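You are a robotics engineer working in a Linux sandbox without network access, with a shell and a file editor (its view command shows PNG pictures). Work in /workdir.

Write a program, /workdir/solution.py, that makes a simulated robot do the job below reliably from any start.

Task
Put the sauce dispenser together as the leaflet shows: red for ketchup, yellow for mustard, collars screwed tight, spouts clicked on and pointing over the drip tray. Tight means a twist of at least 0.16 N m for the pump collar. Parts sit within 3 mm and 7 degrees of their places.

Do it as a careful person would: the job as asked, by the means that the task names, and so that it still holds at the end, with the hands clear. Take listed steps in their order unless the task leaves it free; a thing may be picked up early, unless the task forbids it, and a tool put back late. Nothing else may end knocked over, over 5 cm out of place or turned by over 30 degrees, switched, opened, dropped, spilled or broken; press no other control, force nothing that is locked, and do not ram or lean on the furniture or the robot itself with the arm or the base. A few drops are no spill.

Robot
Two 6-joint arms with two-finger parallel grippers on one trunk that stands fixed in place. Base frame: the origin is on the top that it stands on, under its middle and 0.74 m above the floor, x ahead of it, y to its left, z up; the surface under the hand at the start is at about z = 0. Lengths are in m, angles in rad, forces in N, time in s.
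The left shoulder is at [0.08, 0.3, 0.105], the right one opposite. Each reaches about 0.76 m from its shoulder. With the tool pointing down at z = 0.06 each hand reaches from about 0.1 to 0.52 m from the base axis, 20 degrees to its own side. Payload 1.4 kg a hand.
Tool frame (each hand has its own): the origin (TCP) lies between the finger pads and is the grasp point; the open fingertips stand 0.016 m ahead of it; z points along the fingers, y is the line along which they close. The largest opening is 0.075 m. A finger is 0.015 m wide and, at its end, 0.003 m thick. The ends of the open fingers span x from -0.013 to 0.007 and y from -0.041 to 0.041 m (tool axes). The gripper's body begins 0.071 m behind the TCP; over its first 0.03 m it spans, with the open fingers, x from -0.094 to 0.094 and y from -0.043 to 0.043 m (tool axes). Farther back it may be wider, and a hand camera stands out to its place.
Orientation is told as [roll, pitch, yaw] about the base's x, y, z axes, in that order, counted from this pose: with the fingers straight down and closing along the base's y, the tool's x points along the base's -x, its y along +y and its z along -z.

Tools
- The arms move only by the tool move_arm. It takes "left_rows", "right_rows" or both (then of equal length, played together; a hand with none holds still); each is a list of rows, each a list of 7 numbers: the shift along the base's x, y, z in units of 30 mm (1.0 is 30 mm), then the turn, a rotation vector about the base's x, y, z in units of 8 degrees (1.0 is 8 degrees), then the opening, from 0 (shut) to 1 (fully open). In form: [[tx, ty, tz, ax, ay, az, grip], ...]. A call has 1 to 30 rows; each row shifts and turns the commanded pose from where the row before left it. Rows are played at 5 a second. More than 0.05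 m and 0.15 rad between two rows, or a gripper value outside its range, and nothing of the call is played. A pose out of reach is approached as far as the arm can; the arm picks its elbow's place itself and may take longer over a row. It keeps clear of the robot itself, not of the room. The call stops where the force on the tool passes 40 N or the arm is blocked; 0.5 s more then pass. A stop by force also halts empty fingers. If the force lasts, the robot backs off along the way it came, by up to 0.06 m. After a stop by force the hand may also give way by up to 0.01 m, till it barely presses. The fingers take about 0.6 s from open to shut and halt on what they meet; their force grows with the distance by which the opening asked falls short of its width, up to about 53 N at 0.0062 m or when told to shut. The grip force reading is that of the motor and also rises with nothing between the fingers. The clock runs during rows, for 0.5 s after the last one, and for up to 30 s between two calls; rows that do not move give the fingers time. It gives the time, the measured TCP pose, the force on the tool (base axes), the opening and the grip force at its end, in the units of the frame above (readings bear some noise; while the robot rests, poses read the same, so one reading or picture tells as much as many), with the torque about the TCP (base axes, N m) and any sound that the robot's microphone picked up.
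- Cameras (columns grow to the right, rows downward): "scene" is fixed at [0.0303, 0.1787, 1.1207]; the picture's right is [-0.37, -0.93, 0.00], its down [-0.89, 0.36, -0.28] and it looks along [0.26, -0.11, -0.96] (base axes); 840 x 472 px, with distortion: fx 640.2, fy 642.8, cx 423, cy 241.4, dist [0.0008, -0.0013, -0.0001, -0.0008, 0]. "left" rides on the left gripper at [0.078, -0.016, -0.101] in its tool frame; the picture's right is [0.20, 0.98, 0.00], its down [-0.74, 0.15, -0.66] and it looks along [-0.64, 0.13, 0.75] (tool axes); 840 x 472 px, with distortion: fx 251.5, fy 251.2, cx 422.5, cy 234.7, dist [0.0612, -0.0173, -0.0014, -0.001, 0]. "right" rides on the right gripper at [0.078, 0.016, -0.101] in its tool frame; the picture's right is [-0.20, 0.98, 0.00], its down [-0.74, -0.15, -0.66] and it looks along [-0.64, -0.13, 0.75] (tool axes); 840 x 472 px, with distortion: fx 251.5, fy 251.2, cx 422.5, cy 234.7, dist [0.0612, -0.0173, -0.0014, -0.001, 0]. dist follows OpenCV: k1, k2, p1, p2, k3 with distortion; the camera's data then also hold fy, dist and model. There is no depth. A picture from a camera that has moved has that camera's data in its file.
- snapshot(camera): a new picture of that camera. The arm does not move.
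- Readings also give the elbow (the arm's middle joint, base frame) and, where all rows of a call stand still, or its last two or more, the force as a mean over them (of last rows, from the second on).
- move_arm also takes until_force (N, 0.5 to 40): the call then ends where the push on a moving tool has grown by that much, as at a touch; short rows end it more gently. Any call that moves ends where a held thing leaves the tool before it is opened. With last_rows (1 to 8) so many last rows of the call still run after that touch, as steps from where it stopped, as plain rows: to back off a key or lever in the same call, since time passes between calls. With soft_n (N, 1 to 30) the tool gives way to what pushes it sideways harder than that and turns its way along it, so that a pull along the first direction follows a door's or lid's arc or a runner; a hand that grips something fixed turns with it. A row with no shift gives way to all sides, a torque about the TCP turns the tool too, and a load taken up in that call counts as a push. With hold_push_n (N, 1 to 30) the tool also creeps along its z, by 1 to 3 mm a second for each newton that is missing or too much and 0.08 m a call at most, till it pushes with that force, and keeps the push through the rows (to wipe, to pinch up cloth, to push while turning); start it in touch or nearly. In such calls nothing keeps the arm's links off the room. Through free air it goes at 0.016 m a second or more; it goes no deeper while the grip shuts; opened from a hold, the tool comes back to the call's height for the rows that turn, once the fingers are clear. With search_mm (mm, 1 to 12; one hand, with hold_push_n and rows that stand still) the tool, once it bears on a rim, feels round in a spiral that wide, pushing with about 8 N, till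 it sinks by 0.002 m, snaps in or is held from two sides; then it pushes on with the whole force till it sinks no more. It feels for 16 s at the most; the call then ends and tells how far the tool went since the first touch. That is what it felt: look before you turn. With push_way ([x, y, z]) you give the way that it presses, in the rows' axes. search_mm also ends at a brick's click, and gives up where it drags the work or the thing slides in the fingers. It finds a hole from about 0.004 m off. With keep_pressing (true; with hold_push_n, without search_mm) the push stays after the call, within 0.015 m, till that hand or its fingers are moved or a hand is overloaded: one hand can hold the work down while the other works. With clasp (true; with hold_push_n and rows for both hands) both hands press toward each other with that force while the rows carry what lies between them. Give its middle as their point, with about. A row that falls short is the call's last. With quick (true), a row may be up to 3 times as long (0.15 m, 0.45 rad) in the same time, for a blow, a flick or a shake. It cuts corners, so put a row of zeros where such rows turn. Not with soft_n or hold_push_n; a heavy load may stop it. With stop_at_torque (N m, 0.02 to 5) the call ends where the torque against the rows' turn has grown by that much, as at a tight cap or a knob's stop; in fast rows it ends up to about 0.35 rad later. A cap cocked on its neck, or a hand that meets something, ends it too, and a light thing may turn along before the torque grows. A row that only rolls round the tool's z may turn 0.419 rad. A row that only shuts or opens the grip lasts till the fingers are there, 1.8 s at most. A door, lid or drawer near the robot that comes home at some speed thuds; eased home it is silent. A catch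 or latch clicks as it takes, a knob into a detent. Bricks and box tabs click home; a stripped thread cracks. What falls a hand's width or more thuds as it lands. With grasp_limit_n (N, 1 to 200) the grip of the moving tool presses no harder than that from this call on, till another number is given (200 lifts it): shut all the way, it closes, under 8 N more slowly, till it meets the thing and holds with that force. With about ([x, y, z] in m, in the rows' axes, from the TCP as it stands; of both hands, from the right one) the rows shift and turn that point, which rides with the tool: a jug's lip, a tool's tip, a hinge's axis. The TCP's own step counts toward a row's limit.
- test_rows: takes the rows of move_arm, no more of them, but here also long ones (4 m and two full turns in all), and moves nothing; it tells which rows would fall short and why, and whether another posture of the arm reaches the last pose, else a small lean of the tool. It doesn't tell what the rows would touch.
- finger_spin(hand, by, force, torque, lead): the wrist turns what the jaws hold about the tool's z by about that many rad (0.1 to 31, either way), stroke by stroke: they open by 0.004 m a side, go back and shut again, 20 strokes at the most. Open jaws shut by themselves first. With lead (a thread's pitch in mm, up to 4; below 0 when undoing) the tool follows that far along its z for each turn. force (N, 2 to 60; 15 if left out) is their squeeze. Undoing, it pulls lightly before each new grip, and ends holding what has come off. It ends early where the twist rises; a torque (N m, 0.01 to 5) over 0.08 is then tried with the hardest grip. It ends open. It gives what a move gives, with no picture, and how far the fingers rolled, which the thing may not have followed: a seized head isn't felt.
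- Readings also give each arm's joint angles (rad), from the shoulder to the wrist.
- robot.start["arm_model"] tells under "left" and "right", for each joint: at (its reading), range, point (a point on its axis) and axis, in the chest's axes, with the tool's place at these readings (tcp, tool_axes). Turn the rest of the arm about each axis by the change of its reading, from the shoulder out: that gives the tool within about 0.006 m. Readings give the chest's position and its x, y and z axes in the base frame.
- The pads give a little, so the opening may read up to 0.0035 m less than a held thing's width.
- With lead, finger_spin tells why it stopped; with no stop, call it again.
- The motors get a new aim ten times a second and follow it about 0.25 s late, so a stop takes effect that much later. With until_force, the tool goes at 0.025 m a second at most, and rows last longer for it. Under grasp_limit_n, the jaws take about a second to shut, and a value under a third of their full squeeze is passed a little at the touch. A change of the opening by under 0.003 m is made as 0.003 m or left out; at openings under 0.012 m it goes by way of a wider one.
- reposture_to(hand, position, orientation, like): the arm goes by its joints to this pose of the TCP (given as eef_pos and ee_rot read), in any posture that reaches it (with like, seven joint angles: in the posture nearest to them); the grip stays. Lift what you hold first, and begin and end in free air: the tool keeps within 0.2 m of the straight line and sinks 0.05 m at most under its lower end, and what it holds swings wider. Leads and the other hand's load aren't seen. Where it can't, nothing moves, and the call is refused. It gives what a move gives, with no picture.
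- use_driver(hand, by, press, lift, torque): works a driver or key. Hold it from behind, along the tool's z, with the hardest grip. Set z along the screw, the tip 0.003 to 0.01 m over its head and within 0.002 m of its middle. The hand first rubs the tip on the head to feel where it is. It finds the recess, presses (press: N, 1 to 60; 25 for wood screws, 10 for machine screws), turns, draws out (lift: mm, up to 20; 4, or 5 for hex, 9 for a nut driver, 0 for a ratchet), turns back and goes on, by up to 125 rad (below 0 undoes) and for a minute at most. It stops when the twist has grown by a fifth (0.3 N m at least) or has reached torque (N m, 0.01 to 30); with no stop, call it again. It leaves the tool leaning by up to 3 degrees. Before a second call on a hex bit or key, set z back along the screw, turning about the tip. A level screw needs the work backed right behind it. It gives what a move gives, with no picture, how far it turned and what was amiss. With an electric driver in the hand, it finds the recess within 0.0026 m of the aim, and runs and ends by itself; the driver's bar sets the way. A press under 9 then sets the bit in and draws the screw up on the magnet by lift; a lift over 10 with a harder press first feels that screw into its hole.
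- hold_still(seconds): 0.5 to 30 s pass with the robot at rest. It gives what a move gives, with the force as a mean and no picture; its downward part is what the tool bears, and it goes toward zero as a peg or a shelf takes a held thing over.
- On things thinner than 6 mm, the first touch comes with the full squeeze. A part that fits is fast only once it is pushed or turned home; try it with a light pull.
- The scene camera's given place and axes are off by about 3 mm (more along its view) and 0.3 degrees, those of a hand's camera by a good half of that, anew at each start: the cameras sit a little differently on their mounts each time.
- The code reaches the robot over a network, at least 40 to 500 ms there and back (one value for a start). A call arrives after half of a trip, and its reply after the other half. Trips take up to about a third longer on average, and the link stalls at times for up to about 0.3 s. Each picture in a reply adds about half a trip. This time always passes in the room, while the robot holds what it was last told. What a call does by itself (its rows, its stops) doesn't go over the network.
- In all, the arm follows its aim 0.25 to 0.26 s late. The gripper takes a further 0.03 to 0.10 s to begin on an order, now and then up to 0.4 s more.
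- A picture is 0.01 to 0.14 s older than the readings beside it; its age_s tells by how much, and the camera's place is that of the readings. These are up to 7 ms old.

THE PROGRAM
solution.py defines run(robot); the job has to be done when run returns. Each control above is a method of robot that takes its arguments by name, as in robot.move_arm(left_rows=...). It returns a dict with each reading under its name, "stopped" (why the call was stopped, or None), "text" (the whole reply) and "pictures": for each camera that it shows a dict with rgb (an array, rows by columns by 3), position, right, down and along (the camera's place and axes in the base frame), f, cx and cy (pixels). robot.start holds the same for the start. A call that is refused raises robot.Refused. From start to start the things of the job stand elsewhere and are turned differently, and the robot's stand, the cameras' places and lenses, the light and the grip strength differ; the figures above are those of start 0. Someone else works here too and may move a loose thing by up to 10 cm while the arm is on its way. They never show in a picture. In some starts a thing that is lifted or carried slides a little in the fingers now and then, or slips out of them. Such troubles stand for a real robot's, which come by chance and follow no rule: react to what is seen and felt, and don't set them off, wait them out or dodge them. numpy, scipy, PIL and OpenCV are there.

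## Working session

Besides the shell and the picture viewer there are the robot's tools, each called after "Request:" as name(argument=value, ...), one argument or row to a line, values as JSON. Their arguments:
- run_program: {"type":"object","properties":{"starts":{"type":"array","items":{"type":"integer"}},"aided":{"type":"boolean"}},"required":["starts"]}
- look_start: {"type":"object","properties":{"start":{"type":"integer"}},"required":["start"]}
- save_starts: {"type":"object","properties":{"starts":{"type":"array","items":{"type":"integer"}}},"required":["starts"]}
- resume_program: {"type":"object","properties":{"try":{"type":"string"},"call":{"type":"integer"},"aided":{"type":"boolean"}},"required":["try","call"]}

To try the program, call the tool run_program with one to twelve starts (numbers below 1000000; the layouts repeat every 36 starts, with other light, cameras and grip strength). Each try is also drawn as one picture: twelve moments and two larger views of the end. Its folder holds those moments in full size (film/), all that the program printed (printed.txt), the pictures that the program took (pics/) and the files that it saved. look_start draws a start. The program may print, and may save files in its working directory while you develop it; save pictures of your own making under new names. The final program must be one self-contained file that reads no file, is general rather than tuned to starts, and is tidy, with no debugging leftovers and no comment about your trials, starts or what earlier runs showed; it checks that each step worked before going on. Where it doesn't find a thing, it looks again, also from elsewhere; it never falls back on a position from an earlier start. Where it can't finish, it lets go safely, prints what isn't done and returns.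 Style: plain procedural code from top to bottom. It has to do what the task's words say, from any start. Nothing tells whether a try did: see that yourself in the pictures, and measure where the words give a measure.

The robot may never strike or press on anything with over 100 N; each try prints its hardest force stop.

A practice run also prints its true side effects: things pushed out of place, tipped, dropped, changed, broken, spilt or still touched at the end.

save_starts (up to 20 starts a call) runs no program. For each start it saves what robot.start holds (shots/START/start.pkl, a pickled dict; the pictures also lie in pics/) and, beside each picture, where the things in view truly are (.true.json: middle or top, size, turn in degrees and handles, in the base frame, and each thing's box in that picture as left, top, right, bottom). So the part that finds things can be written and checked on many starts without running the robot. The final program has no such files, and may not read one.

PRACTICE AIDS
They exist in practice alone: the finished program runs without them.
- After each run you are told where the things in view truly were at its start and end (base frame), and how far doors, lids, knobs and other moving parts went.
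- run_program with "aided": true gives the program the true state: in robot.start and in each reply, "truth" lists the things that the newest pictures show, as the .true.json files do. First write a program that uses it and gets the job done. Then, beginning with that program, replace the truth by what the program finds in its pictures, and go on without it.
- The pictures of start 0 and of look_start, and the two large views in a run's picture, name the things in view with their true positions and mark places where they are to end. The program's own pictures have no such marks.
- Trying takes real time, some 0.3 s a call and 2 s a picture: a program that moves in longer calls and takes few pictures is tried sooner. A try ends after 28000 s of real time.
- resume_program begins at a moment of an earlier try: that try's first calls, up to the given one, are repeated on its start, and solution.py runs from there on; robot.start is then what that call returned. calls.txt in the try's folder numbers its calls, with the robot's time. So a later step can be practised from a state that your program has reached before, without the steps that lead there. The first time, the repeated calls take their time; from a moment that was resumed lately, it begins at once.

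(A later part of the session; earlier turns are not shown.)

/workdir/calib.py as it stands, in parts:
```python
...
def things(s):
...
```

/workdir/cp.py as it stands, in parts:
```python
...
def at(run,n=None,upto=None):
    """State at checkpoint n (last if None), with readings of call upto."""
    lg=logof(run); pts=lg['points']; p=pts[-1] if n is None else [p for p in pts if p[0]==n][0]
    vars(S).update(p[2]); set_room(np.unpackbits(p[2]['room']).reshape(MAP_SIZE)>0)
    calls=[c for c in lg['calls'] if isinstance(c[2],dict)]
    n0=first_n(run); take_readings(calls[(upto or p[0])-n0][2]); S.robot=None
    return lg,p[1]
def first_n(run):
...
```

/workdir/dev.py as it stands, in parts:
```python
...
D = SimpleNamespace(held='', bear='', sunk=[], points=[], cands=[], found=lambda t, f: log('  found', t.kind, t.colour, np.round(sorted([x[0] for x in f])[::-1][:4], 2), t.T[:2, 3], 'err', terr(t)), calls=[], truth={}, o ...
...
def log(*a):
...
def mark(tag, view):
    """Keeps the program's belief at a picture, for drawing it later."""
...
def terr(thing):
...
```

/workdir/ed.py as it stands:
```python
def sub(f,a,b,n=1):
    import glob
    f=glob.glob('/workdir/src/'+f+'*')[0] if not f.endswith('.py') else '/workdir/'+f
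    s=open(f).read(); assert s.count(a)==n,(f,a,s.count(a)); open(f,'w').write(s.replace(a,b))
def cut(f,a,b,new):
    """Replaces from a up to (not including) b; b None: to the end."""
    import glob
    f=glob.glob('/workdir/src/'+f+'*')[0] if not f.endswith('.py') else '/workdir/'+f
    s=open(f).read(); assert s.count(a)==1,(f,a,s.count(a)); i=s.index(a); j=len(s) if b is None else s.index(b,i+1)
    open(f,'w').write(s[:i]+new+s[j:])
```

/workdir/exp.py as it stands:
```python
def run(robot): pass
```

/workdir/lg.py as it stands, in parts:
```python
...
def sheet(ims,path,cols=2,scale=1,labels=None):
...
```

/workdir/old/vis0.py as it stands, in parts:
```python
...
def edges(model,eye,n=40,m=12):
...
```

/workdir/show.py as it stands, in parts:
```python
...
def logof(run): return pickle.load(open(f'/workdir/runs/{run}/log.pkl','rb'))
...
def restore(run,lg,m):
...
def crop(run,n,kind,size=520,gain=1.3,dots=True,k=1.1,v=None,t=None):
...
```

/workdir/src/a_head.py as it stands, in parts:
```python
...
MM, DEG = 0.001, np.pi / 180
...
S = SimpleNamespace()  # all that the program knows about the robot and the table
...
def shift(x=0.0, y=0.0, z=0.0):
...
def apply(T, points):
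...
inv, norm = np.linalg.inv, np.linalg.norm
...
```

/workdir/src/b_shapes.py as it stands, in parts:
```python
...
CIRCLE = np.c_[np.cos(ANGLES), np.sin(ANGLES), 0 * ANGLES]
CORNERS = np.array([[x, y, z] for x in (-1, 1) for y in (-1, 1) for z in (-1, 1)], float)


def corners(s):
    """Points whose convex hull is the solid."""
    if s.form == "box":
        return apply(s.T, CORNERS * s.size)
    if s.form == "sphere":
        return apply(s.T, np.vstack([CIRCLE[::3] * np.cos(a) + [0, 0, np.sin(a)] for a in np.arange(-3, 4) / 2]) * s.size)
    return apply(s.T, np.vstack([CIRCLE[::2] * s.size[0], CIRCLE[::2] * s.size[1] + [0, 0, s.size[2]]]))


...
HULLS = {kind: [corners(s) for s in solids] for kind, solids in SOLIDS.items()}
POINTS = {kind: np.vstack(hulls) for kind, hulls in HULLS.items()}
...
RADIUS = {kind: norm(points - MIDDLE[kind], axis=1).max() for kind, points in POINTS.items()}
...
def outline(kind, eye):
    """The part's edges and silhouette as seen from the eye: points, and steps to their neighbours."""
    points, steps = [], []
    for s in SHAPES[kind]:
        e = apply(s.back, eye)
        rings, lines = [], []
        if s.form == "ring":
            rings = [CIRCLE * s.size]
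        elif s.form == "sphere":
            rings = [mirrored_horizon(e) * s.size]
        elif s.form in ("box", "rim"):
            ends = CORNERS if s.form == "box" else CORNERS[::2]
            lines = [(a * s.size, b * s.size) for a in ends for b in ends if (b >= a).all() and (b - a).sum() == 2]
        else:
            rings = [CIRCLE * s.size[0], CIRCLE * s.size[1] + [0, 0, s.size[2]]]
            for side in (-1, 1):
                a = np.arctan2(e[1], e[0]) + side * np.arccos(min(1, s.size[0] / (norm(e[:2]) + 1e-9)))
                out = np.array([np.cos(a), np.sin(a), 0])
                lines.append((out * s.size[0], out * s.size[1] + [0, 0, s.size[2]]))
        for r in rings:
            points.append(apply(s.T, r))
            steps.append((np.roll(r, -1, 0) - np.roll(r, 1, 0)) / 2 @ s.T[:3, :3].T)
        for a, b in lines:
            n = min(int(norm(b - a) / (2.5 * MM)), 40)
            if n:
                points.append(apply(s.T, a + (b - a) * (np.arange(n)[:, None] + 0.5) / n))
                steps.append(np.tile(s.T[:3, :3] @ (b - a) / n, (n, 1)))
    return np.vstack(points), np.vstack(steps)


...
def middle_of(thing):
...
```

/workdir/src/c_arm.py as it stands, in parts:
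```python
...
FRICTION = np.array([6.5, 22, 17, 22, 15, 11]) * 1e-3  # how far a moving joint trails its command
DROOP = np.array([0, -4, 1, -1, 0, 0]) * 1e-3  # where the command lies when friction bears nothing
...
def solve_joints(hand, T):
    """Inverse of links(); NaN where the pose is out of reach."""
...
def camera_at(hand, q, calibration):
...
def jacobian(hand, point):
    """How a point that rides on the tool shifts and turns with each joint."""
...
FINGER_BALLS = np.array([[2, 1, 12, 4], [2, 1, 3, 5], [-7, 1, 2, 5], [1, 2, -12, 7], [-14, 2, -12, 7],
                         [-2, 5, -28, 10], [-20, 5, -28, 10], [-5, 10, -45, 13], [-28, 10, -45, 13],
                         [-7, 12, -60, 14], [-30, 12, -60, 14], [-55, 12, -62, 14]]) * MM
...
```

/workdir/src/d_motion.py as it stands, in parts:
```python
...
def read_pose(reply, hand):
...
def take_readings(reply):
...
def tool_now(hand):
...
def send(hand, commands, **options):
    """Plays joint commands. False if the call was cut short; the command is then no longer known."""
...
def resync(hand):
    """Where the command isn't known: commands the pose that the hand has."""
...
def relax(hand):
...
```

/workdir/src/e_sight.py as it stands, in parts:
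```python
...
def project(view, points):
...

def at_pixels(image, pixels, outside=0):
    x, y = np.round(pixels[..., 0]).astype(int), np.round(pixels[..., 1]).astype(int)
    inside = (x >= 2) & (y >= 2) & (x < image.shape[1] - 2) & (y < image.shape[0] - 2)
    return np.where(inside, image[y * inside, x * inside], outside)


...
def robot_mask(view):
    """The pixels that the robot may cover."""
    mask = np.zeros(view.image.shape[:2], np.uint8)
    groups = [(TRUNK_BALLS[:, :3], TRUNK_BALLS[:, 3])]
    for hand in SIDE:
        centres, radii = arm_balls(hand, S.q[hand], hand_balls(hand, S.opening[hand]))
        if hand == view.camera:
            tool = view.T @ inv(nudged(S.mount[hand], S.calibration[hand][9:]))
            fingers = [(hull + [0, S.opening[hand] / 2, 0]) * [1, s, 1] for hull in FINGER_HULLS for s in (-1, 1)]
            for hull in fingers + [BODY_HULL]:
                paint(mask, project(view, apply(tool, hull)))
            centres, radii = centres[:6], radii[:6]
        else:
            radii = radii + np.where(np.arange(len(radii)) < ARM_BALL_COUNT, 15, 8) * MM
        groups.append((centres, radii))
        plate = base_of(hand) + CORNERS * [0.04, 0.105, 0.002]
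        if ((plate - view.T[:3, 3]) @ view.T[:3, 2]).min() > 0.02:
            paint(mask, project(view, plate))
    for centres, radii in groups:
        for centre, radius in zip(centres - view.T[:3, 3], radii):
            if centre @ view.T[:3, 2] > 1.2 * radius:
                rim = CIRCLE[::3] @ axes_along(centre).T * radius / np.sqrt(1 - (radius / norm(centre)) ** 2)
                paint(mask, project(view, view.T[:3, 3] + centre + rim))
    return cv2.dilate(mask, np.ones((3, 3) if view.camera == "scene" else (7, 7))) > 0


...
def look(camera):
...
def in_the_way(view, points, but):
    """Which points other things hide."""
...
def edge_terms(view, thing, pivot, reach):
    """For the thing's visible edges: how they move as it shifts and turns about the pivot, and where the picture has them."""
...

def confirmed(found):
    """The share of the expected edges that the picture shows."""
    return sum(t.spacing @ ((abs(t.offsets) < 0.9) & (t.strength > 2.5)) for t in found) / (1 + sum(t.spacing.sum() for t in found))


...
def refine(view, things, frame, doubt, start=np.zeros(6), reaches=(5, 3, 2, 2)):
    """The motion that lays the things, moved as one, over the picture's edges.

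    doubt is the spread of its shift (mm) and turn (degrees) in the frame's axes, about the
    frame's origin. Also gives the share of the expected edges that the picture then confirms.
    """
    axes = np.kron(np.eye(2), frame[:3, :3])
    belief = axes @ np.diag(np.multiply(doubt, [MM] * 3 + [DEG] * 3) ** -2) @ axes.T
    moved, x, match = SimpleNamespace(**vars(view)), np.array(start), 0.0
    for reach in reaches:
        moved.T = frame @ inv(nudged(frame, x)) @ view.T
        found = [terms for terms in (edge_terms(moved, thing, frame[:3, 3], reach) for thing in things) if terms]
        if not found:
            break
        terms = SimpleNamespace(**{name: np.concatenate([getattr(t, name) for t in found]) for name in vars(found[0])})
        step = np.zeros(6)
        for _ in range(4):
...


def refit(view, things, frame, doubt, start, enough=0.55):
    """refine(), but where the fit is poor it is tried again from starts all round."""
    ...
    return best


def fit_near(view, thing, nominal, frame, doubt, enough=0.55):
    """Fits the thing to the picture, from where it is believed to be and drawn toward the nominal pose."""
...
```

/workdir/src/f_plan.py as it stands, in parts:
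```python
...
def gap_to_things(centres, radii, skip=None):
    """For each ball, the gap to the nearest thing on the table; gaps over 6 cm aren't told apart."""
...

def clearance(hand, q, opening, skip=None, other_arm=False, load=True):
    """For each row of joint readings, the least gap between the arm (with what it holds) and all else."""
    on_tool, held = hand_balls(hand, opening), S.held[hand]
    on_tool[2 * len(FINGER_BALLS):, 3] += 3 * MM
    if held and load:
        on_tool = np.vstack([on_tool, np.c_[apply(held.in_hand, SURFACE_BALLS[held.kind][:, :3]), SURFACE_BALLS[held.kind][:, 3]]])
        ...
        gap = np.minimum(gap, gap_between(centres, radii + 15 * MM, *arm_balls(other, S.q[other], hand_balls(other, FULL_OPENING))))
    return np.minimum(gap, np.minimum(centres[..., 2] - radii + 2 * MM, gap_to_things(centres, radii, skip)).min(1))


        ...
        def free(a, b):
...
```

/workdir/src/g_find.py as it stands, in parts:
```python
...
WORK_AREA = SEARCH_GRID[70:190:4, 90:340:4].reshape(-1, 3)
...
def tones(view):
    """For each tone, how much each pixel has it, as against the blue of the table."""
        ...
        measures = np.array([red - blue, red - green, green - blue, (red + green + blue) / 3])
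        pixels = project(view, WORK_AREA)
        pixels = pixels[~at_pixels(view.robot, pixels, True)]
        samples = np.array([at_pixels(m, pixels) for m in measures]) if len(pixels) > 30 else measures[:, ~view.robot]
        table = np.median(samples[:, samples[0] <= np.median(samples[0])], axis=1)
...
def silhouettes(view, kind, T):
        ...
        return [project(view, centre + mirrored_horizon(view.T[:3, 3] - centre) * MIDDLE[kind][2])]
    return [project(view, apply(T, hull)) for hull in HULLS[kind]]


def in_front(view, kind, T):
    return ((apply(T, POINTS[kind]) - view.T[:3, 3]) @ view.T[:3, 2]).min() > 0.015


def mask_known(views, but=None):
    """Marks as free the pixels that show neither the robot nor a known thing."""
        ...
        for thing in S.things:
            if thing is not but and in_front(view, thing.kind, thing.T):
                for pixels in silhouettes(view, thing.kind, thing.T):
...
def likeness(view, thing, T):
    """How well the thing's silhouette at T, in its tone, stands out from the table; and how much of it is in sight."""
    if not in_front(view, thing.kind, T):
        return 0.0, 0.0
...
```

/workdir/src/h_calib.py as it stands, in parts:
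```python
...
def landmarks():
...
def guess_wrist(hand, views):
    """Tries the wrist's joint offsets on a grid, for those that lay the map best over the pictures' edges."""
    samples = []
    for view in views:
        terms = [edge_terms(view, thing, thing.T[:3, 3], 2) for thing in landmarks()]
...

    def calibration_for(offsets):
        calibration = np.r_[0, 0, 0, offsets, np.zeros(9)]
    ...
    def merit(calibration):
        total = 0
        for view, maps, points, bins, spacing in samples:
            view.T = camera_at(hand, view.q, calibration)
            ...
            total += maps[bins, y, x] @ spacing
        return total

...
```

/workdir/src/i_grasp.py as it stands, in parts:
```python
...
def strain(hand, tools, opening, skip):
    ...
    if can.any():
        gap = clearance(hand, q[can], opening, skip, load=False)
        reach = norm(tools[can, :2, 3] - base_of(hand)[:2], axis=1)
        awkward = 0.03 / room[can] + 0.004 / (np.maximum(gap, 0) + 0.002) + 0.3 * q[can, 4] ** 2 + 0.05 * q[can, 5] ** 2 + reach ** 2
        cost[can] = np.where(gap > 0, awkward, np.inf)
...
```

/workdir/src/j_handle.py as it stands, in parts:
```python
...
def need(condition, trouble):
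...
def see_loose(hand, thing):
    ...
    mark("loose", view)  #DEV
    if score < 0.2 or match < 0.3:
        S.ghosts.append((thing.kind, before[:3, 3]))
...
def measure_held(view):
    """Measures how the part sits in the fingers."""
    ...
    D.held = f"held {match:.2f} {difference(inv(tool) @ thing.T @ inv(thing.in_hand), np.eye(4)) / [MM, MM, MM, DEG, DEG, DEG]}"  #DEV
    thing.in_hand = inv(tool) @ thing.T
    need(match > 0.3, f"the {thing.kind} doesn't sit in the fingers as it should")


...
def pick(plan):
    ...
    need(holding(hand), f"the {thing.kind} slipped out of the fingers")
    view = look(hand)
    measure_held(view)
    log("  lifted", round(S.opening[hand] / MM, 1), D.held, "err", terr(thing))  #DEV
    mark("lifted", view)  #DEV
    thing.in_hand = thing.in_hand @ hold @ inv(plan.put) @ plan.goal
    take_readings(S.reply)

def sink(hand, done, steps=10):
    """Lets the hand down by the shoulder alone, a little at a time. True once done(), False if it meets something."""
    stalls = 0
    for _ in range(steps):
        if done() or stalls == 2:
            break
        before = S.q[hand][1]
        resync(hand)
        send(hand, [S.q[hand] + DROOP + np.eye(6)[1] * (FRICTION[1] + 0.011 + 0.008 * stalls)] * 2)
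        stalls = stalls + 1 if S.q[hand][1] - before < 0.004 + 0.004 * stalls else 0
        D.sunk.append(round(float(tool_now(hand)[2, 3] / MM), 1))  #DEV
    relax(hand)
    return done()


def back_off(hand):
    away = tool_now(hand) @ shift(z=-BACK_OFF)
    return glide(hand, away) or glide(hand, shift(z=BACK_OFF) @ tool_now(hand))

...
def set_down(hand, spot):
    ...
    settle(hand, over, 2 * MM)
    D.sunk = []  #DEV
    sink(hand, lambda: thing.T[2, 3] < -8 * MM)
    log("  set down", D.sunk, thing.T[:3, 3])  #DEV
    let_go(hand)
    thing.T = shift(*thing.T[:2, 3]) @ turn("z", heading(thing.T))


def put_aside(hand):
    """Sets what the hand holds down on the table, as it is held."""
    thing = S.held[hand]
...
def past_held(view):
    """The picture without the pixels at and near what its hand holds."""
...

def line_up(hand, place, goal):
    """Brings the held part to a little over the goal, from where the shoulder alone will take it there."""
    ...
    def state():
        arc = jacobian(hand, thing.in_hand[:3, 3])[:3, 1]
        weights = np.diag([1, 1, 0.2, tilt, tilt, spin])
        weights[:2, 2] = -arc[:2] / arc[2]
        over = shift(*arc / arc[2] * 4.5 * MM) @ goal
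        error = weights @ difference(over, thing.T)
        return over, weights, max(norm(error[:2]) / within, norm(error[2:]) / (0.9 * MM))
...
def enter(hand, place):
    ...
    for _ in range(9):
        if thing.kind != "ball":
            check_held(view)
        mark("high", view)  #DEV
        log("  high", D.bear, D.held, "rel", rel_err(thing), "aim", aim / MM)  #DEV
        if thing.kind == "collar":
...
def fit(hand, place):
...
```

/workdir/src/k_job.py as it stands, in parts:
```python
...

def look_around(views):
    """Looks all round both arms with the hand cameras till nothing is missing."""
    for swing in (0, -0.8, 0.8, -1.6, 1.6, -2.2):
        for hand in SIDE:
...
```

View /workdir/v/a.png

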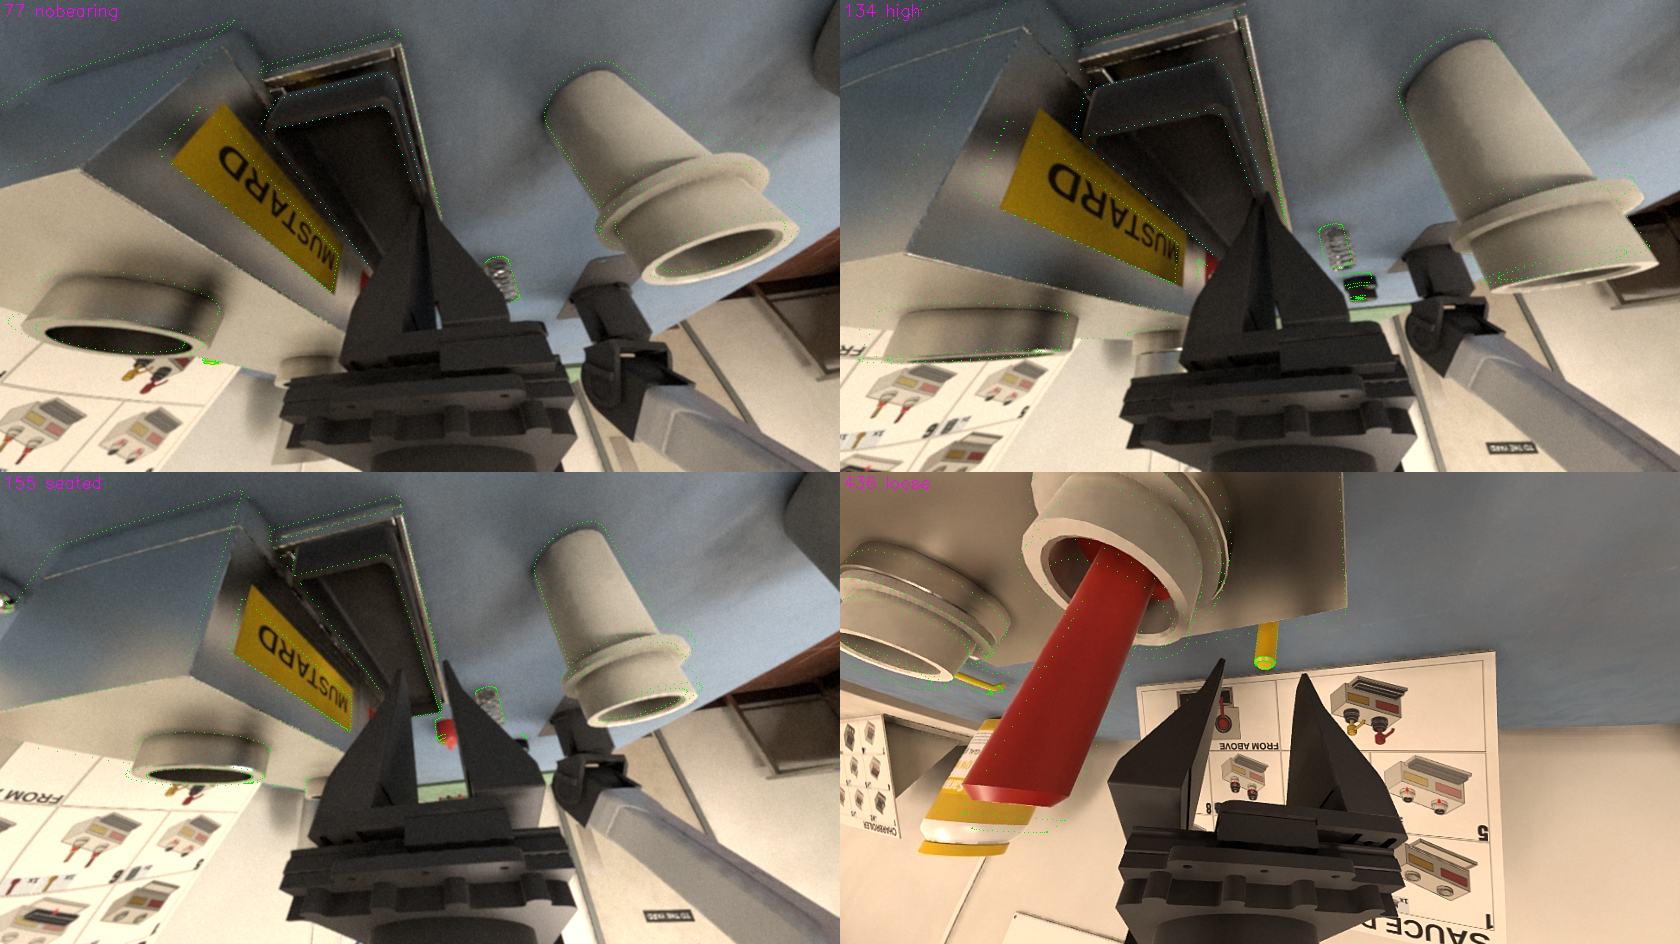

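```bash
cd /workdir && cat >> cp.py <<'E'
def trace(run,hand,a,b):
    lg=logof(run); calls=[c for c in lg['calls'] if isinstance(c[2],dict)]; n0=first_n(run); q0=None
    for n in range(a,b+1):
        c=calls[n-n0]
        if hand+'_ee_rot' not in c[2]: print(n,c[0]); continue
        q=solve_joints(hand,read_pose(c[2],hand))
        print(n,c[0][:4],((q-q0)*1e3).round(0) if q0 is not None else q,np.round(np.multiply(c[2][hand+'_eef_pos'],1e3),1),c[2][hand+'_force'],c[2][hand+'_torque'],c[2]['stopped'] or ''); q0=q
E
python3 - <<'E'
from ed import *
sub('cp.py',"take_readings(calls[(upto or p[0])-n0][2])","take_readings([c for c in calls[:(upto or p[0])-n0+1] if 'left_ee_rot' in c[2]][-1][2])")
E
cat > t.py <<'E'
from cp import *
run='018_start21'; lg=logof(run)
trace(run,'right',390,412)
m=[m for m in lg['views'] if m['n']==436][0]; v=restore(run,lg,m)
t=[t for t in S.things if t.kind=='plunger' and t.colour=='yellow'][0]
mask_known([v],t); print(likeness(v,t,t.T))
T=tones(v); u=project(v,apply(t.T,np.array([0,0,.07]))); print(u,v.image[int(u[1]),int(u[0])],[(k,T[k][int(u[1]),int(u[0])]) for k in T], v.free[int(u[1]),int(u[0])])
E
python3 t.py
```

```text
390 snapshot
391 move [ 0.988  0.64   0.673  1.144  0.033 -0.005] [339.5 134.3 223.4] [-1.4, -3.5, -3.4] [0.01, 0.02, 0.02] 
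392 snapshot
393 move [ -2.  16. -10.  -3.   1.   2.] [342.2 136.8 219. ] [-2.7, -2.7, -2.0] [0.07, -0.03, 0.0] 
394 move [ 1.  1. -0. -0. -0. -0.] [342.1 137.1 218.8] [-0.9, -1.7, 0.2] [0.01, 0.0, 0.0] 
395 move [-0. 10. -9. -3.  1.  0.] [343.5 139.4 217.5] [-4.1, -5.7, -2.4] [-0.04, 0.01, -0.01] 
396 move [ 1.  2. -4.  2. -1. -0.] [343.5 139.6 217.6] [-4.2, -6.3, -2.5] [0.0, -0.01, 0.02] 
397 move [ -1.   8. -11.  -3.   1.   1.] [345.1 141.8 217.5] [-4.3, -5.2, -1.0] [-0.06, 0.01, 0.0] 
398 move [ 1. -1.  2. -2. -2. -1.] [344.8 142.1 217.6] [-3.8, -4.9, -2.6] [-0.01, -0.02, 0.0] 
399 move [-1.  5. -8.  4.  1.  0.] [345.2 142.5 217.6] [-4.4, -6.4, -0.2] [-0.06, 0.03, -0.01] 
400 move [ 0. -4. -0. -2. -1. -0.] [345.3 142.5 219.8] [-3.1, -3.8, -4.1] [0.04, -0.05, -0.01] 
401 snapshot
402 move [ -1.   3. -40.  59.   4.   7.] [340.5 135.1 224.8] [0.7, 0.9, -1.3] [-0.02, 0.01, -0.03] 
403 snapshot
404 move [  1.  23. -16.  -0.  -1.   0.] [342.6 138.7 218.5] [-3.8, -3.5, -2.8] [0.05, -0.03, -0.02] 
405 move [-0.  8. -8. -9.  1. -1.] [344.6 141.7 218.1] [-5.3, -5.9, -2.4] [-0.01, -0.01, -0.01] 
406 move [ -0.  12. -17.  -4.   1.   1.] [346.6 144.7 218.2] [-4.0, -6.0, -3.5] [0.01, 0.02, 0.0] 
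407 move [ -1.   9. -14.   0.  -1.  -1.] [348.2 146.3 218.3] [-3.1, -5.6, -0.7] [-0.06, 0.04, -0.01] 
408 move [ -0.  17. -27.   1.   0.   0.] [350.5 149.4 218.6] [-3.7, -6.6, -2.7] [-0.01, -0.03, 0.0] 
409 move [ -1.   7. -10.  -6.   0.   0.] [352.3 151.7 219. ] [-5.0, -6.3, -2.0] [0.01, 0.01, -0.05] 
410 move [  1.  22. -42.  12.  -3.  -1.] [354.  154.4 219.8] [-2.9, -3.8, 0.4] [-0.02, 0.0, -0.01] 
411 move [  0.  18. -12. -11.  -0.  -0.] [356.8 158.7 215.9] [-3.4, -4.3, -3.0] [0.04, -0.03, -0.01] 
412 move [  0.  48. -63.  24.  -0.  -0.] [359.4 162.7 208.6] [-1.7, -4.2, -3.0] [0.07, -0.05, 0.02] 
(np.float32(0.03525096), np.float64(1.0))
[425.268 180.065] [137.109  95.44    9.249] [('red', np.float32(0.0)), ('yellow', np.float32(1.0)), ('other', np.float32(1.0)), ('plain', np.float32(0.0)), ('dark', np.float32(0.0)), ('light', np.float32(0.0))] True
```

```bash
cd /workdir && grep  "loose ball\|loose spring\|loose tray\|loose plung" runs/018_start21/dbg.txt | cut -c1-215; cat > t.py <<'E'
from show import *
run='018_start21'; lg=logof(run)
ns=[m['n'] for m in lg['views'] if 215<m['n']<253]; print(ns)
ims=[crop(run,n,'ball',330,1.3,k=1.3) for n in ns if n not in (237,)][:10]
sheet(ims,'v/a.png',5,1,[str(n) for n in ns if n!=237][:10])
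E
python3 t.py
```

```text
[36 71s]   loose tray 0.72 0.8 [-1.376 -0.102  0.   ] err [-2.7  0.6  1.2 -0.6]
[38 73s]   loose tray 0.71 0.87 [ 1.322 -0.575  0.   ] err [-1.4  0.   1.2 -0.4]
[66 110s]   loose tray 0.79 0.79 [-0.92  -0.357  3.283] err [-1.  -2.3  2.4 -0.7]
[69 114s]   loose tray 0.63 0.63 [ 0.577  0.371 -0.357] err [-0.8 -2.   2.  -0.9]
[96 149s]   loose tray 0.55 0.71 [0.117 1.382 0.   ] err [-2.5 -2.8  1.2  0.7]
[98 151s]   loose tray 0.49 0.72 [-0.113 -0.742  0.   ] err [-2.6 -3.5  1.2  0.2]
[125 191s]   loose tray 0.63 0.82 [ 1.691 -1.281  0.   ] err [-0.7 -3.6  1.2  0.3]
[128 194s]   loose tray 0.53 0.77 [0.205 0.632 0.   ] err [-0.5 -3.   1.2  0.4]
[218 308s]   loose ball 0.69 0.48 [-2.597  1.273  0.   ] err [-4.6  1.3 -0.5]
[221 311s]   loose ball 0.66 0.55 [0.742 0.115 0.   ] err [-3.9  1.4 -0.5]
[241 334s]   loose ball 0.7 0.65 [-2.026  0.168  0.   ] err [-3.   1.2 -0.5]
[243 336s]   loose ball 0.68 0.72 [-0.381 -0.053  0.   ] err [-3.4  1.1 -0.5]
[266 365s]   loose spring 0.54 0.74 [-2.788 -3.382  0.   ] err [-3.8 -1.4 -0. ]
[269 368s]   loose spring 0.55 0.8 [1.067 0.332 0.   ] err [-2.7 -1.  -0. ]
[307 406s]   loose spring 0.58 0.78 [-1.568 -0.401  0.   ] err [-2.6  0.6 -0. ]
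[310 409s]   loose spring 0.55 0.75 [ 0.282 -2.015  0.   ] err [-2.3 -1.4 -0. ]
[356 457s]   loose plunger 0.64 0.94 [-1.819 -0.941  0.   ] err [-3.  -1.5 -0. ]
[359 460s]   loose plunger 0.65 0.94 [-0.525  0.017  0.   ] err [-3.5 -1.5 -0. ]
[436 542s]   loose plunger 0.03 0.91 [-6.164  3.123  0.   ] err [-6.9  2.4 -0. ]
[218, 221, 226, 228, 233, 237, 241, 243, 250, 252]
```

View /workdir/v/a.png

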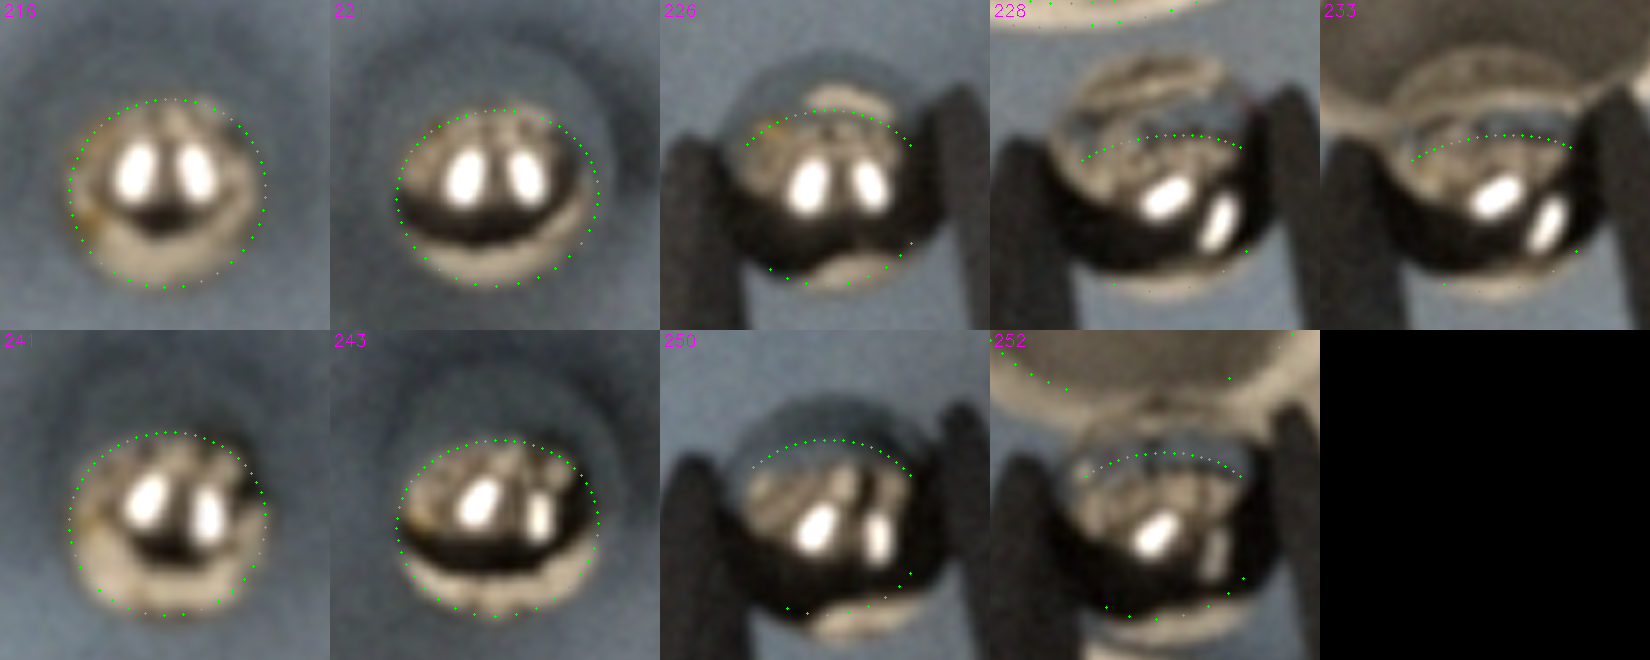

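```bash
cd /workdir && python3 - <<'E'
from ed import *
# dense box hulls, silhouettes clipped at the camera
sub('b','''        return apply(s.T, CORNERS * s.size)
''','''        return apply(s.T, np.vstack([np.linspace(a, b, 9) for a, b in edges_between(CORNERS)]) * s.size)
''')
sub('b','''def corners(s):''','''def edges_between(ends):
    return [(a, b) for a in ends for b in ends if (b >= a).all() and (b - a).sum() == 2]


def corners(s):''')
sub('b','''            ends = CORNERS if s.form == "box" else CORNERS[::2]
            lines = [(a * s.size, b * s.size) for a in ends for b in ends if (b >= a).all() and (b - a).sum() == 2]
''','''            lines = np.array(BOX_EDGES if s.form == "box" else RIM_EDGES) * s.size
''')
sub('b','''def edges_between(ends):
    return [(a, b) for a in ends for b in ends if (b >= a).all() and (b - a).sum() == 2]


''','')
sub('b','edges_between(CORNERS)','BOX_EDGES')
sub('b','''for z in (-1, 1)], float)
''','''for z in (-1, 1)], float)
BOX_EDGES = [(a, b) for a in CORNERS for b in CORNERS if (b >= a).all() and (b - a).sum() == 2]
RIM_EDGES = [(a, b) for a, b in BOX_EDGES if b[2] < 0]
''')
sub('g','''    return [project(view, apply(T, hull)) for hull in HULLS[kind]]


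def in_front(view, kind, T):
    return ((apply(T, POINTS[kind]) - view.T[:3, 3]) @ view.T[:3, 2]).min() > 0.015
''','''    hulls = [points[depth_in(view, points) > 4 * MM] for points in (apply(T, hull) for hull in HULLS[kind])]
    return [project(view, points) for points in hulls if len(points)]
''')
sub('g','if thing is not but and in_front(view, thing.kind, thing.T):','if thing is not but and depth_in(view, middle_of(thing)) > 15 * MM - RADIUS[thing.kind]:')
sub('g','if not in_front(view, thing.kind, T):','if depth_in(view, apply(T, POINTS[thing.kind])).min() < 15 * MM:')
sub('e','''def at_pixels(''','''def depth_in(view, points):
    return (points - view.T[:3, 3]) @ view.T[:3, 2]


def at_pixels(''')
sub('e','((plate - view.T[:3, 3]) @ view.T[:3, 2]).min()','depth_in(view, plate).min()')
sub('g','''        pixels = project(view, WORK_AREA)
        pixels = pixels[~at_pixels(view.robot, pixels, True)]
''','''        pixels = project(view, WORK_AREA)
        pixels = pixels[~at_pixels(view.robot, pixels, True) & ~in_the_way(view, WORK_AREA, None)]
''')
# wide search
sub('e','''def confirmed(found):''','''def all_edges(view, things, pivot, reach):
    found = [terms for terms in (edge_terms(view, thing, pivot, reach) for thing in things) if terms]
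    return found and SimpleNamespace(**{name: np.concatenate([getattr(t, name) for t in found]) for name in vars(found[0])})


def edge_scorer(view, things):
    """The things' visible edge points, and a function that rates pixels for them by the edges that the picture has near there."""
    terms = all_edges(view, things, np.zeros(3), 2)
    if not terms:
        return np.zeros((0, 3)), lambda pixels: pixels.sum((-1, -2))
    dx, dy = (cv2.Sobel(view.image, -1, *d) / 8 for d in ((1, 0), (0, 1)))
    maps = [cv2.GaussianBlur(np.minimum(norm(dx * np.cos(a) + dy * np.sin(a), axis=2), 8), (0, 0), 3) for a in np.arange(4) * np.pi / 4]
    maps = np.array([m - across for m, across in zip(maps, maps[2:] + maps[:2])]) * ~view.robot
    bins = np.round(np.arctan2(terms.normals[::2, 1], terms.normals[::2, 0]) * 4 / np.pi).astype(int) % 4

    def rate(pixels):
        x, y = np.moveaxis(np.clip(pixels, 0, np.array(maps.shape[:0:-1]) - 1).astype(int), -1, 0)
        return maps[bins, y, x] @ terms.spacing[::2]

    return terms.points[::2], rate


def confirmed(found):''')
sub('e','''        found = [terms for terms in (edge_terms(moved, thing, frame[:3, 3], reach) for thing in things) if terms]
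        if not found:
            break
        terms = SimpleNamespace(**{name: np.concatenate([getattr(t, name) for t in found]) for name in vars(found[0])})
''','''        terms = all_edges(moved, things, frame[:3, 3], reach)
        if not terms:
            break
''')
cut('e','def refit(','def fit_near(','''def likely_starts(view, things, frame, doubt):
    """Of many motions within about twice the doubt, some unlike ones that lay the things over edges."""
    points, rate = edge_scorer(view, things)
    spread = np.where(np.greater(doubt, 1), doubt, 0) * ([2 * MM] * 3 + [2 * DEG] * 3)
    steps = np.random.default_rng(0).normal(size=(4000, 6)) * spread @ np.kron(np.eye(2), frame[:3, :3].T)
    pixels = project(view, points + steps[:, None, :3] + np.cross(steps[:, None, 3:], points - frame[:3, 3]))
    chosen = []
    for k in np.argsort(-rate(pixels))[:150 if len(points) else 0]:
        if len(chosen) < 8 and all(norm(pixels[k] - pixels[other], axis=1).mean() > 5 for other in chosen):
            chosen.append(k)
    return steps[chosen]


def refit(view, things, frame, doubt, start, enough=0.65):
    """refine(), but where the fit is poor it is tried again from other starts."""
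    fits = [refine(view, things, frame, doubt, start, (7, 4, 2, 2))]
    if fits[0][1] < enough:
        fits += [refine(view, things, frame, np.multiply(doubt, 2), other, (7, 4, 2, 2)) for other in likely_starts(view, things, frame, doubt)]
        log("    refit", things[0].kind, np.round([fit[1] for fit in fits], 2))  #DEV
    best = max(fits, key=lambda fit: fit[1])
    return best if best[1] > fits[0][1] + 0.05 else fits[0]


''')
cut('h','    samples = []\n','    def calibration_for','''    scorers = [(view, *edge_scorer(view, landmarks())) for view in views]

''')
cut('h','        for view, maps, points, bins, spacing in samples:','        return total','''        for view, points, rate in scorers:
            view.T = camera_at(hand, view.q, calibration)
            total += rate(project(view, points))
''')
sub('j','if score < 0.2 or match < 0.3:','if match < 0.3 or (score < 0.2 and match < 0.7):')
sub('k','''            look_around(views)
        need(parts_for''','''            look_around(views)
            S.ghosts = []
        need(parts_for''')
cut('j','def sink(','def back_off','''def sink(hand, done, steps=10):
    """Lets the hand down by the shoulder alone, a little at a time. True once done(), False if it meets something."""
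    resync(hand)
    command, lever, stalls = S.q[hand] + DROOP, -jacobian(hand, np.zeros(3))[2, 1], 0
    for _ in range(steps):
        if done() or stalls == 2:
            break
        before = tool_now(hand)[2, 3]
        command[1] = S.q[hand][1] + DROOP[1] + FRICTION[1] + 0.011 + 0.008 * stalls
        moved = send(hand, [command] * 2) and before - tool_now(hand)[2, 3] > lever * (0.003 + 0.003 * stalls)
        stalls = 0 if moved else stalls + 1 if S.synced[hand] else 2
        D.sunk.append(round(float(tool_now(hand)[2, 3] / MM), 1))  #DEV
    reached = done()
    relax(hand)
    return reached


''')
sub('j','''    view = look(hand)
    measure_held(view)
    log("  lifted", round(S.opening[hand] / MM, 1), D.held, "err", terr(thing))  #DEV
    mark("lifted", view)  #DEV
''','''    if thing.kind != "ball":
        measure_held(look(hand))
    log("  lifted", round(S.opening[hand] / MM, 1), D.held, "err", terr(thing))  #DEV
''')
sub('j','''    thing.in_hand = inv(tool) @ thing.T
    need(match > 0.3''','''    thing.in_hand = inv(tool) @ thing.T
    mark("held", view)  #DEV
    need(match > 0.3''')
sub('j','''        D.sunk = []  #DEV
        entered = sink(hand, lambda: thing.T[2, 3] < mouth[2, 3] + aim[2] - depth)
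        log("  sunk", entered, D.sunk, (thing.T[:3, 3] - mouth[:3, 3]) / MM)  #DEV
        if entered:
            return aim * [1, 1, 0]
        true = thing.T[:3, 3] - mouth[:3, 3] + errors
''','''        D.sunk = []  #DEV
        above, slope = thing.T[:3, 3] - mouth[:3, 3], sinking_slope(hand)
        entered = sink(hand, lambda: thing.T[2, 3] < mouth[2, 3] + aim[2] - depth)
        met = above + slope * (thing.T[2, 3] - mouth[2, 3] - above[2])
        log("  sunk", entered, D.sunk, (thing.T[:3, 3] - mouth[:3, 3]) / MM, met / MM)  #DEV
        if entered:
            return aim * [1, 1, 0]
        true = met + errors
''')
sub('j','''        arc = jacobian(hand, thing.in_hand[:3, 3])[:3, 1]
        weights = np.diag([1, 1, 0.2, tilt, tilt, spin])
        weights[:2, 2] = -arc[:2] / arc[2]
        over = shift(*arc / arc[2] * 4.5 * MM) @ goal
''','''        slope, weights = sinking_slope(hand), np.diag([1, 1, 0.2, tilt, tilt, spin])
        weights[:2, 2] = -slope[:2]
        over = shift(*slope * 4.5 * MM) @ goal
''')
sub('j','''def line_up(''','''def sinking_slope(hand):
    """The way that the held part's foot takes when the shoulder alone moves, for each unit of height."""
    arc = jacobian(hand, S.held[hand].in_hand[:3, 3])[:3, 1]
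    return arc / arc[2]


def line_up(''')
E
cat > t.py <<'E'
from show import *
import time
D.out=open('/dev/null','w')
run='018_start21'; lg=logof(run); rs=np.random.default_rng(1)
for m in [m for m in lg['views'] if m['tag'] in('high','hover','seated','nobearing')]:
    v=restore(run,lg,m); hand=m['camera']
    if S.dispenser is None: continue
    S.held[hand]=next((t for t in S.things if t.state=='held'),None)
    marks=[S.dispenser]+[t for t in S.things if t.state=='fitted' and t.kind in('barrel','collar')]
    frame=S.dispenser.T@shift(z=.05); pv=past_held(v); R=[]; t0=time.time()
    T0=v.T; 
    for k in range(5):
        e=shift(*rs.normal(size=3)*.003*(k>0)); pv.T=e@T0
        mo,ma=refit(pv,marks,frame,[4,4,3,.5,.5,.7],np.zeros(6))
        tool=T0@inv(S.mount[hand]); R.append([ma,*(apply(inv(mo)@e,tool[:3,3])-tool[:3,3])/MM])
    R=np.array(R); print(m['n'],m['tag'],hand[0],R[:,0].round(2),R[R[:,0].argmax(),1:].round(1),'spread',R[:,1:].std(0).round(1),round(time.time()-t0,1))
E
python3 t.py
```

```text
44 high l [0.75 0.75 0.68 0.72 0.75] [0. 0. 0.] spread [0.1 0.1 0.1] 0.8
55 hover l [0.77 0.68 0.76 0.76 0.75] [ 0.  0. -0.] spread [0.1 0.1 0.2] 0.8
61 seated l [0.77 0.79 0.78 0.79 0.68] [ 0. -0. -0.] spread [0.  0.  0.1] 1.3
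77 nobearing r [0.68 0.67 0.66 0.68 0.68] [ 0.5 -3.2 -0.7] spread [0.  0.  0.1] 1.5
105 high r [0.78 0.78 0.78 0.78 0.78] [ 1.4 -3.2 -1.8] spread [0. 0. 0.] 1.8
107 nobearing r [0.75 0.74 0.75 0.75 0.75] [ 1.4 -3.8 -1.7] spread [0. 0. 0.] 1.7
134 high r [0.76 0.74 0.68 0.74 0.75] [ 2.8 -3.9 -2.3] spread [0.1 0.  0.1] 2.0
148 hover r [0.66 0.68 0.68 0.68 0.67] [-0.2 -4.1 -0.5] spread [0.2 0.1 0.2] 2.1
155 seated r [0.74 0.74 0.74 0.74 0.68] [-0.9 -2.5 -0.6] spread [0.1 0.1 0.1] 2.1
169 high l [0.86 0.86 0.86 0.86 0.86] [ 0.  0. -0.] spread [0. 0. 0.] 0.3
173 hover l [0.84 0.85 0.84 0.85 0.84] [ 0.  -0.   0.1] spread [0. 0. 0.] 0.4
185 seated l [0.79 0.79 0.79 0.79 0.79] [ 0.  0. -0.] spread [0. 0. 0.] 0.6
198 high r [0.79 0.79 0.79 0.79 0.78] [ 0. -0. -0.] spread [0. 0. 0.] 1.1
203 hover r [0.8 0.8 0.8 0.8 0.8] [ 0.  0. -0.] spread [0. 0. 0.] 1.2
214 seated r [0.78 0.78 0.78 0.78 0.78] [ 0.  0. -0.] spread [0. 0. 0.] 0.5
228 high r [0.74 0.74 0.75 0.7  0.74] [ 0. -0. -0.] spread [0.1 0.1 0.1] 1.5
233 hover r [0.7  0.7  0.71 0.68 0.7 ] [ 0.2 -0.1  0. ] spread [0.1 0.2 0. ] 1.6
237 seated r [0.76 0.72 0.75 0.76 0.71] [ 0. -0.  0.] spread [0. 0. 0.] 0.9
252 high r [0.76 0.77 0.73 0.76 0.76] [-0. -0. -0.] spread [0.2 0.  0. ] 0.8
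257 hover r [0.75 0.75 0.75 0.75 0.74] [ 0. -0.  0.] spread [0. 0. 0.] 2.1
261 seated r [0.79 0.66 0.79 0.8  0.8 ] [ 0. -0. -0.] spread [0.1 0.  0.1] 1.5
279 high l [0.78 0.78 0.79 0.78 0.79] [ 0. -0. -0.] spread [0. 0. 0.] 1.2
294 hover l [0.82 0.81 0.82 0.75 0.82] [ 0.  0. -0.] spread [0.1 0.1 0.1] 2.0
303 seated l [0.79 0.79 0.79 0.79 0.79] [ 0. -0.  0.] spread [0. 0. 0.] 1.7
317 high l [0.74 0.75 0.76 0.74 0.75] [-0.3  0.3 -0.1] spread [0.1 0.1 0.1] 1.8
328 hover l [0.71 0.68 0.72 0.72 0.71] [ 0.  0. -0.] spread [0.2 0.7 0.3] 1.8
335 high l [0.77 0.76 0.74 0.77 0.76] [ 0.  -0.1  0. ] spread [0.3 0.2 0.3] 1.7
343 hover l [0.73 0.73 0.73 0.74 0.73] [-0.1 -0.3  0. ] spread [0.1 0.2 0. ] 2.4
351 seated l [0.73 0.73 0.72 0.73 0.73] [-0. -0.  0.] spread [0. 0. 0.] 1.7
368 high r [0.8  0.8  0.8  0.8  0.81] [0. 0. 0.] spread [0. 0. 0.] 0.7
392 hover r [0.74 0.74 0.74 0.73 0.75] [0.  0.1 0.2] spread [0.1 0.  0.1] 1.0
401 high r [0.77 0.77 0.77 0.76 0.77] [0. 0. 0.] spread [0. 0. 0.] 0.4
403 hover r [0.76 0.77 0.76 0.76 0.76] [0.1 0.1 0.3] spread [0.  0.  0.1] 1.0
414 high r [0.82 0.73 0.82 0.82 0.82] [ 0.  0. -0.] spread [0.1 0.1 0.1] 0.6
424 hover r [0.75 0.75 0.75 0.75 0.76] [0.1 0.2 0.4] spread [0. 0. 0.] 1.0
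431 seated r [0.74 0.75 0.74 0.71 0.74] [ 0.1  0.1 -0. ] spread [0.1 0.1 0.2] 0.7
```

```bash
cd /workdir && python3 - <<'E'
from ed import *
sub('f','''other_arm=False, load=True):
    """For each row of joint readings, the least gap between the arm (with what it holds) and all else."""''','''other_arm=False, at_work=False):
    """For each row of joint readings, the least gap between the arm (with what it holds) and all else.

    at_work, what it holds is left out, and the nearness of the table counts for less.
    """''')
sub('f','if held and load:','if held and not at_work:')
sub('f','on_tool[2 * len(FINGER_BALLS):, 3] += 3 * MM','on_tool[2 * len(FINGER_BALLS):, 3] += 5 * MM')
sub('f','''    return np.minimum(gap, np.minimum(centres[..., 2] - radii + 2 * MM, gap_to_things(centres, radii, skip)).min(1))''','''    over_table = (centres[..., 2] - radii + 2 * MM) * (4 if at_work else 1)
    return np.minimum(gap, np.minimum(over_table, gap_to_things(centres, radii, skip)).min(1))''')
sub('i','load=False','at_work=True')
sub('i','0.004 / (np.maximum(gap, 0) + 0.002)','0.006 / (np.maximum(gap, 0) + 0.003)')
E
python3 build.py dev
```

```text
1997 lines
```

Request:
run_program(
  starts=[21,4],
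  aided=true,
)

```text
start 21: the program ran to its end; ended at 1300 s after 878 calls; force stops 0; side effects: none; picture: runs/019_start21/film.png
truly, at the start (base frame, m): sauce dispenser middle [0.317, 0.068, 0.052], turned -91.0 degrees; drip tray middle [0.469, 0.403, 0.011], turned 102.0 degrees; pump barrel middle [0.15, 0.023, 0.049], turned -12.0 degrees; valve ball middle [0.448, -0.044, 0.01], turned 118.0 degrees; pump spring middle [0.192, 0.181, 0.02], turned 172.0 degrees; pump plunger middle [0.323, -0.182, 0.04], turned -66.0 degrees; pump barrel middle [0.408, -0.111, 0.049], turned -60.0 degrees; valve ball middle [0.515, -0.234, 0.01], turned -29.0 degrees; pump spring middle [0.439, 0.239, 0.02], turned 16.0 degrees; pump plunger middle [0.444, 0.13, 0.04], turned -131.0 degrees; pump collar middle [0.138, 0.42, 0.02], turned -161.0 degrees; pump spout middle [0.25, 0.293, 0.015], turned 177.0 degrees; pump collar middle [0.217, -0.119, 0.02], turned 94.0 degrees; pump spout middle [0.462, -0.323, 0.015], turned 95.0 degrees; ball rest middle [0.43, -0.21, 0.007], turned -90.0 degrees; leaflet middle [0.658, 0.093, 0.133], turned -92.0 degrees
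truly, at the end (base frame, m): sauce dispenser middle [0.317, 0.068, 0.052], turned -91.0 degrees; drip tray middle [0.265, 0.071, 0.019], turned 90.0 degrees; pump plunger middle [0.35, 0.127, 0.135], turned -22.0 degrees; pump barrel middle [0.347, 0.008, 0.078], turned -58.0 degrees; pump plunger middle [0.348, 0.009, 0.135], turned -148.0 degrees; pump collar middle [0.141, 0.429, 0.02], turned -162.0 degrees; pump spout middle [0.253, 0.293, 0.015], turned 174.0 degrees; pump collar middle [0.35, 0.128, 0.112], turned 124.0 degrees; pump spout middle [0.462, -0.323, 0.015], turned 95.0 degrees; ball rest middle [0.43, -0.21, 0.007], turned -90.0 degrees
Setback: the fingers missed the barrel
Setback: the plunger isn't in its place
Setback: the plunger isn't in its place
Setback: the collar isn't tight
Setback: the hand can't get to the collar
Setback: the hand can't get to the collar
Setback: the hand can't get to the collar
Setback: the hand can't get to the collar
Setback: the hand can't get to the collar
Setback: the hand can't get to the collar
Not done: collar (yellow), tighten (yellow), spout (red), spout (yellow)

start 4: the program ran to its end; ended at 482 s after 420 calls; force stops 0; side effects: none; picture: runs/019_start4/film.png
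truly, at the start (base frame, m): sauce dispenser middle [0.359, 0.026, 0.052], turned -93.0 degrees; drip tray middle [0.475, 0.422, 0.011], turned -91.0 degrees; pump barrel middle [0.441, 0.235, 0.049], turned -127.0 degrees; valve ball middle [0.373, -0.232, 0.01], turned -28.0 degrees; pump spring middle [0.549, 0.047, 0.02], turned -149.0 degrees; pump plunger middle [0.45, -0.137, 0.04], turned 153.0 degrees; pump barrel middle [0.299, -0.163, 0.049], turned 106.0 degrees; valve ball middle [0.566, -0.321, 0.01], turned 70.0 degrees; pump spring middle [0.554, -0.049, 0.02], turned 123.0 degrees; pump plunger middle [0.572, 0.335, 0.04], turned -34.0 degrees; pump collar middle [0.308, 0.418, 0.02], turned -39.0 degrees; pump spout middle [0.27, 0.228, 0.015], turned -89.0 degrees; pump collar middle [0.336, -0.305, 0.02], turned 110.0 degrees; pump spout middle [0.193, 0.017, 0.015], turned 180.0 degrees; ball rest middle [0.48, -0.26, 0.007], turned -90.0 degrees; leaflet middle [0.705, 0.012, 0.133], turned -90.0 degrees
truly, at the end (base frame, m): sauce dispenser middle [0.359, 0.026, 0.052], turned -93.0 degrees; drip tray middle [0.309, 0.029, 0.015], turned -93.0 degrees; pump barrel middle [0.393, 0.084, 0.078], turned -150.0 degrees; pump spring middle [0.44, 0.212, 0.013], turned -134.0 degrees; pump plunger middle [0.45, -0.137, 0.04], turned 153.0 degrees; pump barrel middle [0.387, -0.036, 0.078], turned 116.0 degrees; pump spring middle [0.393, 0.084, 0.075], turned 105.0 degrees; pump plunger middle [0.572, 0.335, 0.04], turned -34.0 degrees; pump collar middle [0.308, 0.418, 0.02], turned -39.0 degrees; pump spout middle [0.27, 0.228, 0.015], turned -89.0 degrees; pump collar middle [0.336, -0.305, 0.02], turned 110.0 degrees; pump spout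 middle [0.193, 0.017, 0.015], turned 180.0 degrees
Setback: the tray has been moved
Setback: the spring can't be lined up
Setback: the spring slipped out of the fingers
Setback: the spring is no longer where it was
Setback: no hand can reach the spring
Setback: no hand can reach the spring
Setback: no hand can reach the spring
Setback: no hand can reach the spring
Setback: no hand can reach the spring
Not done: spring (yellow), plunger (red), plunger (yellow), collar (red), tighten (red), collar (yellow), tighten (yellow), spout (red), spout (yellow)
```

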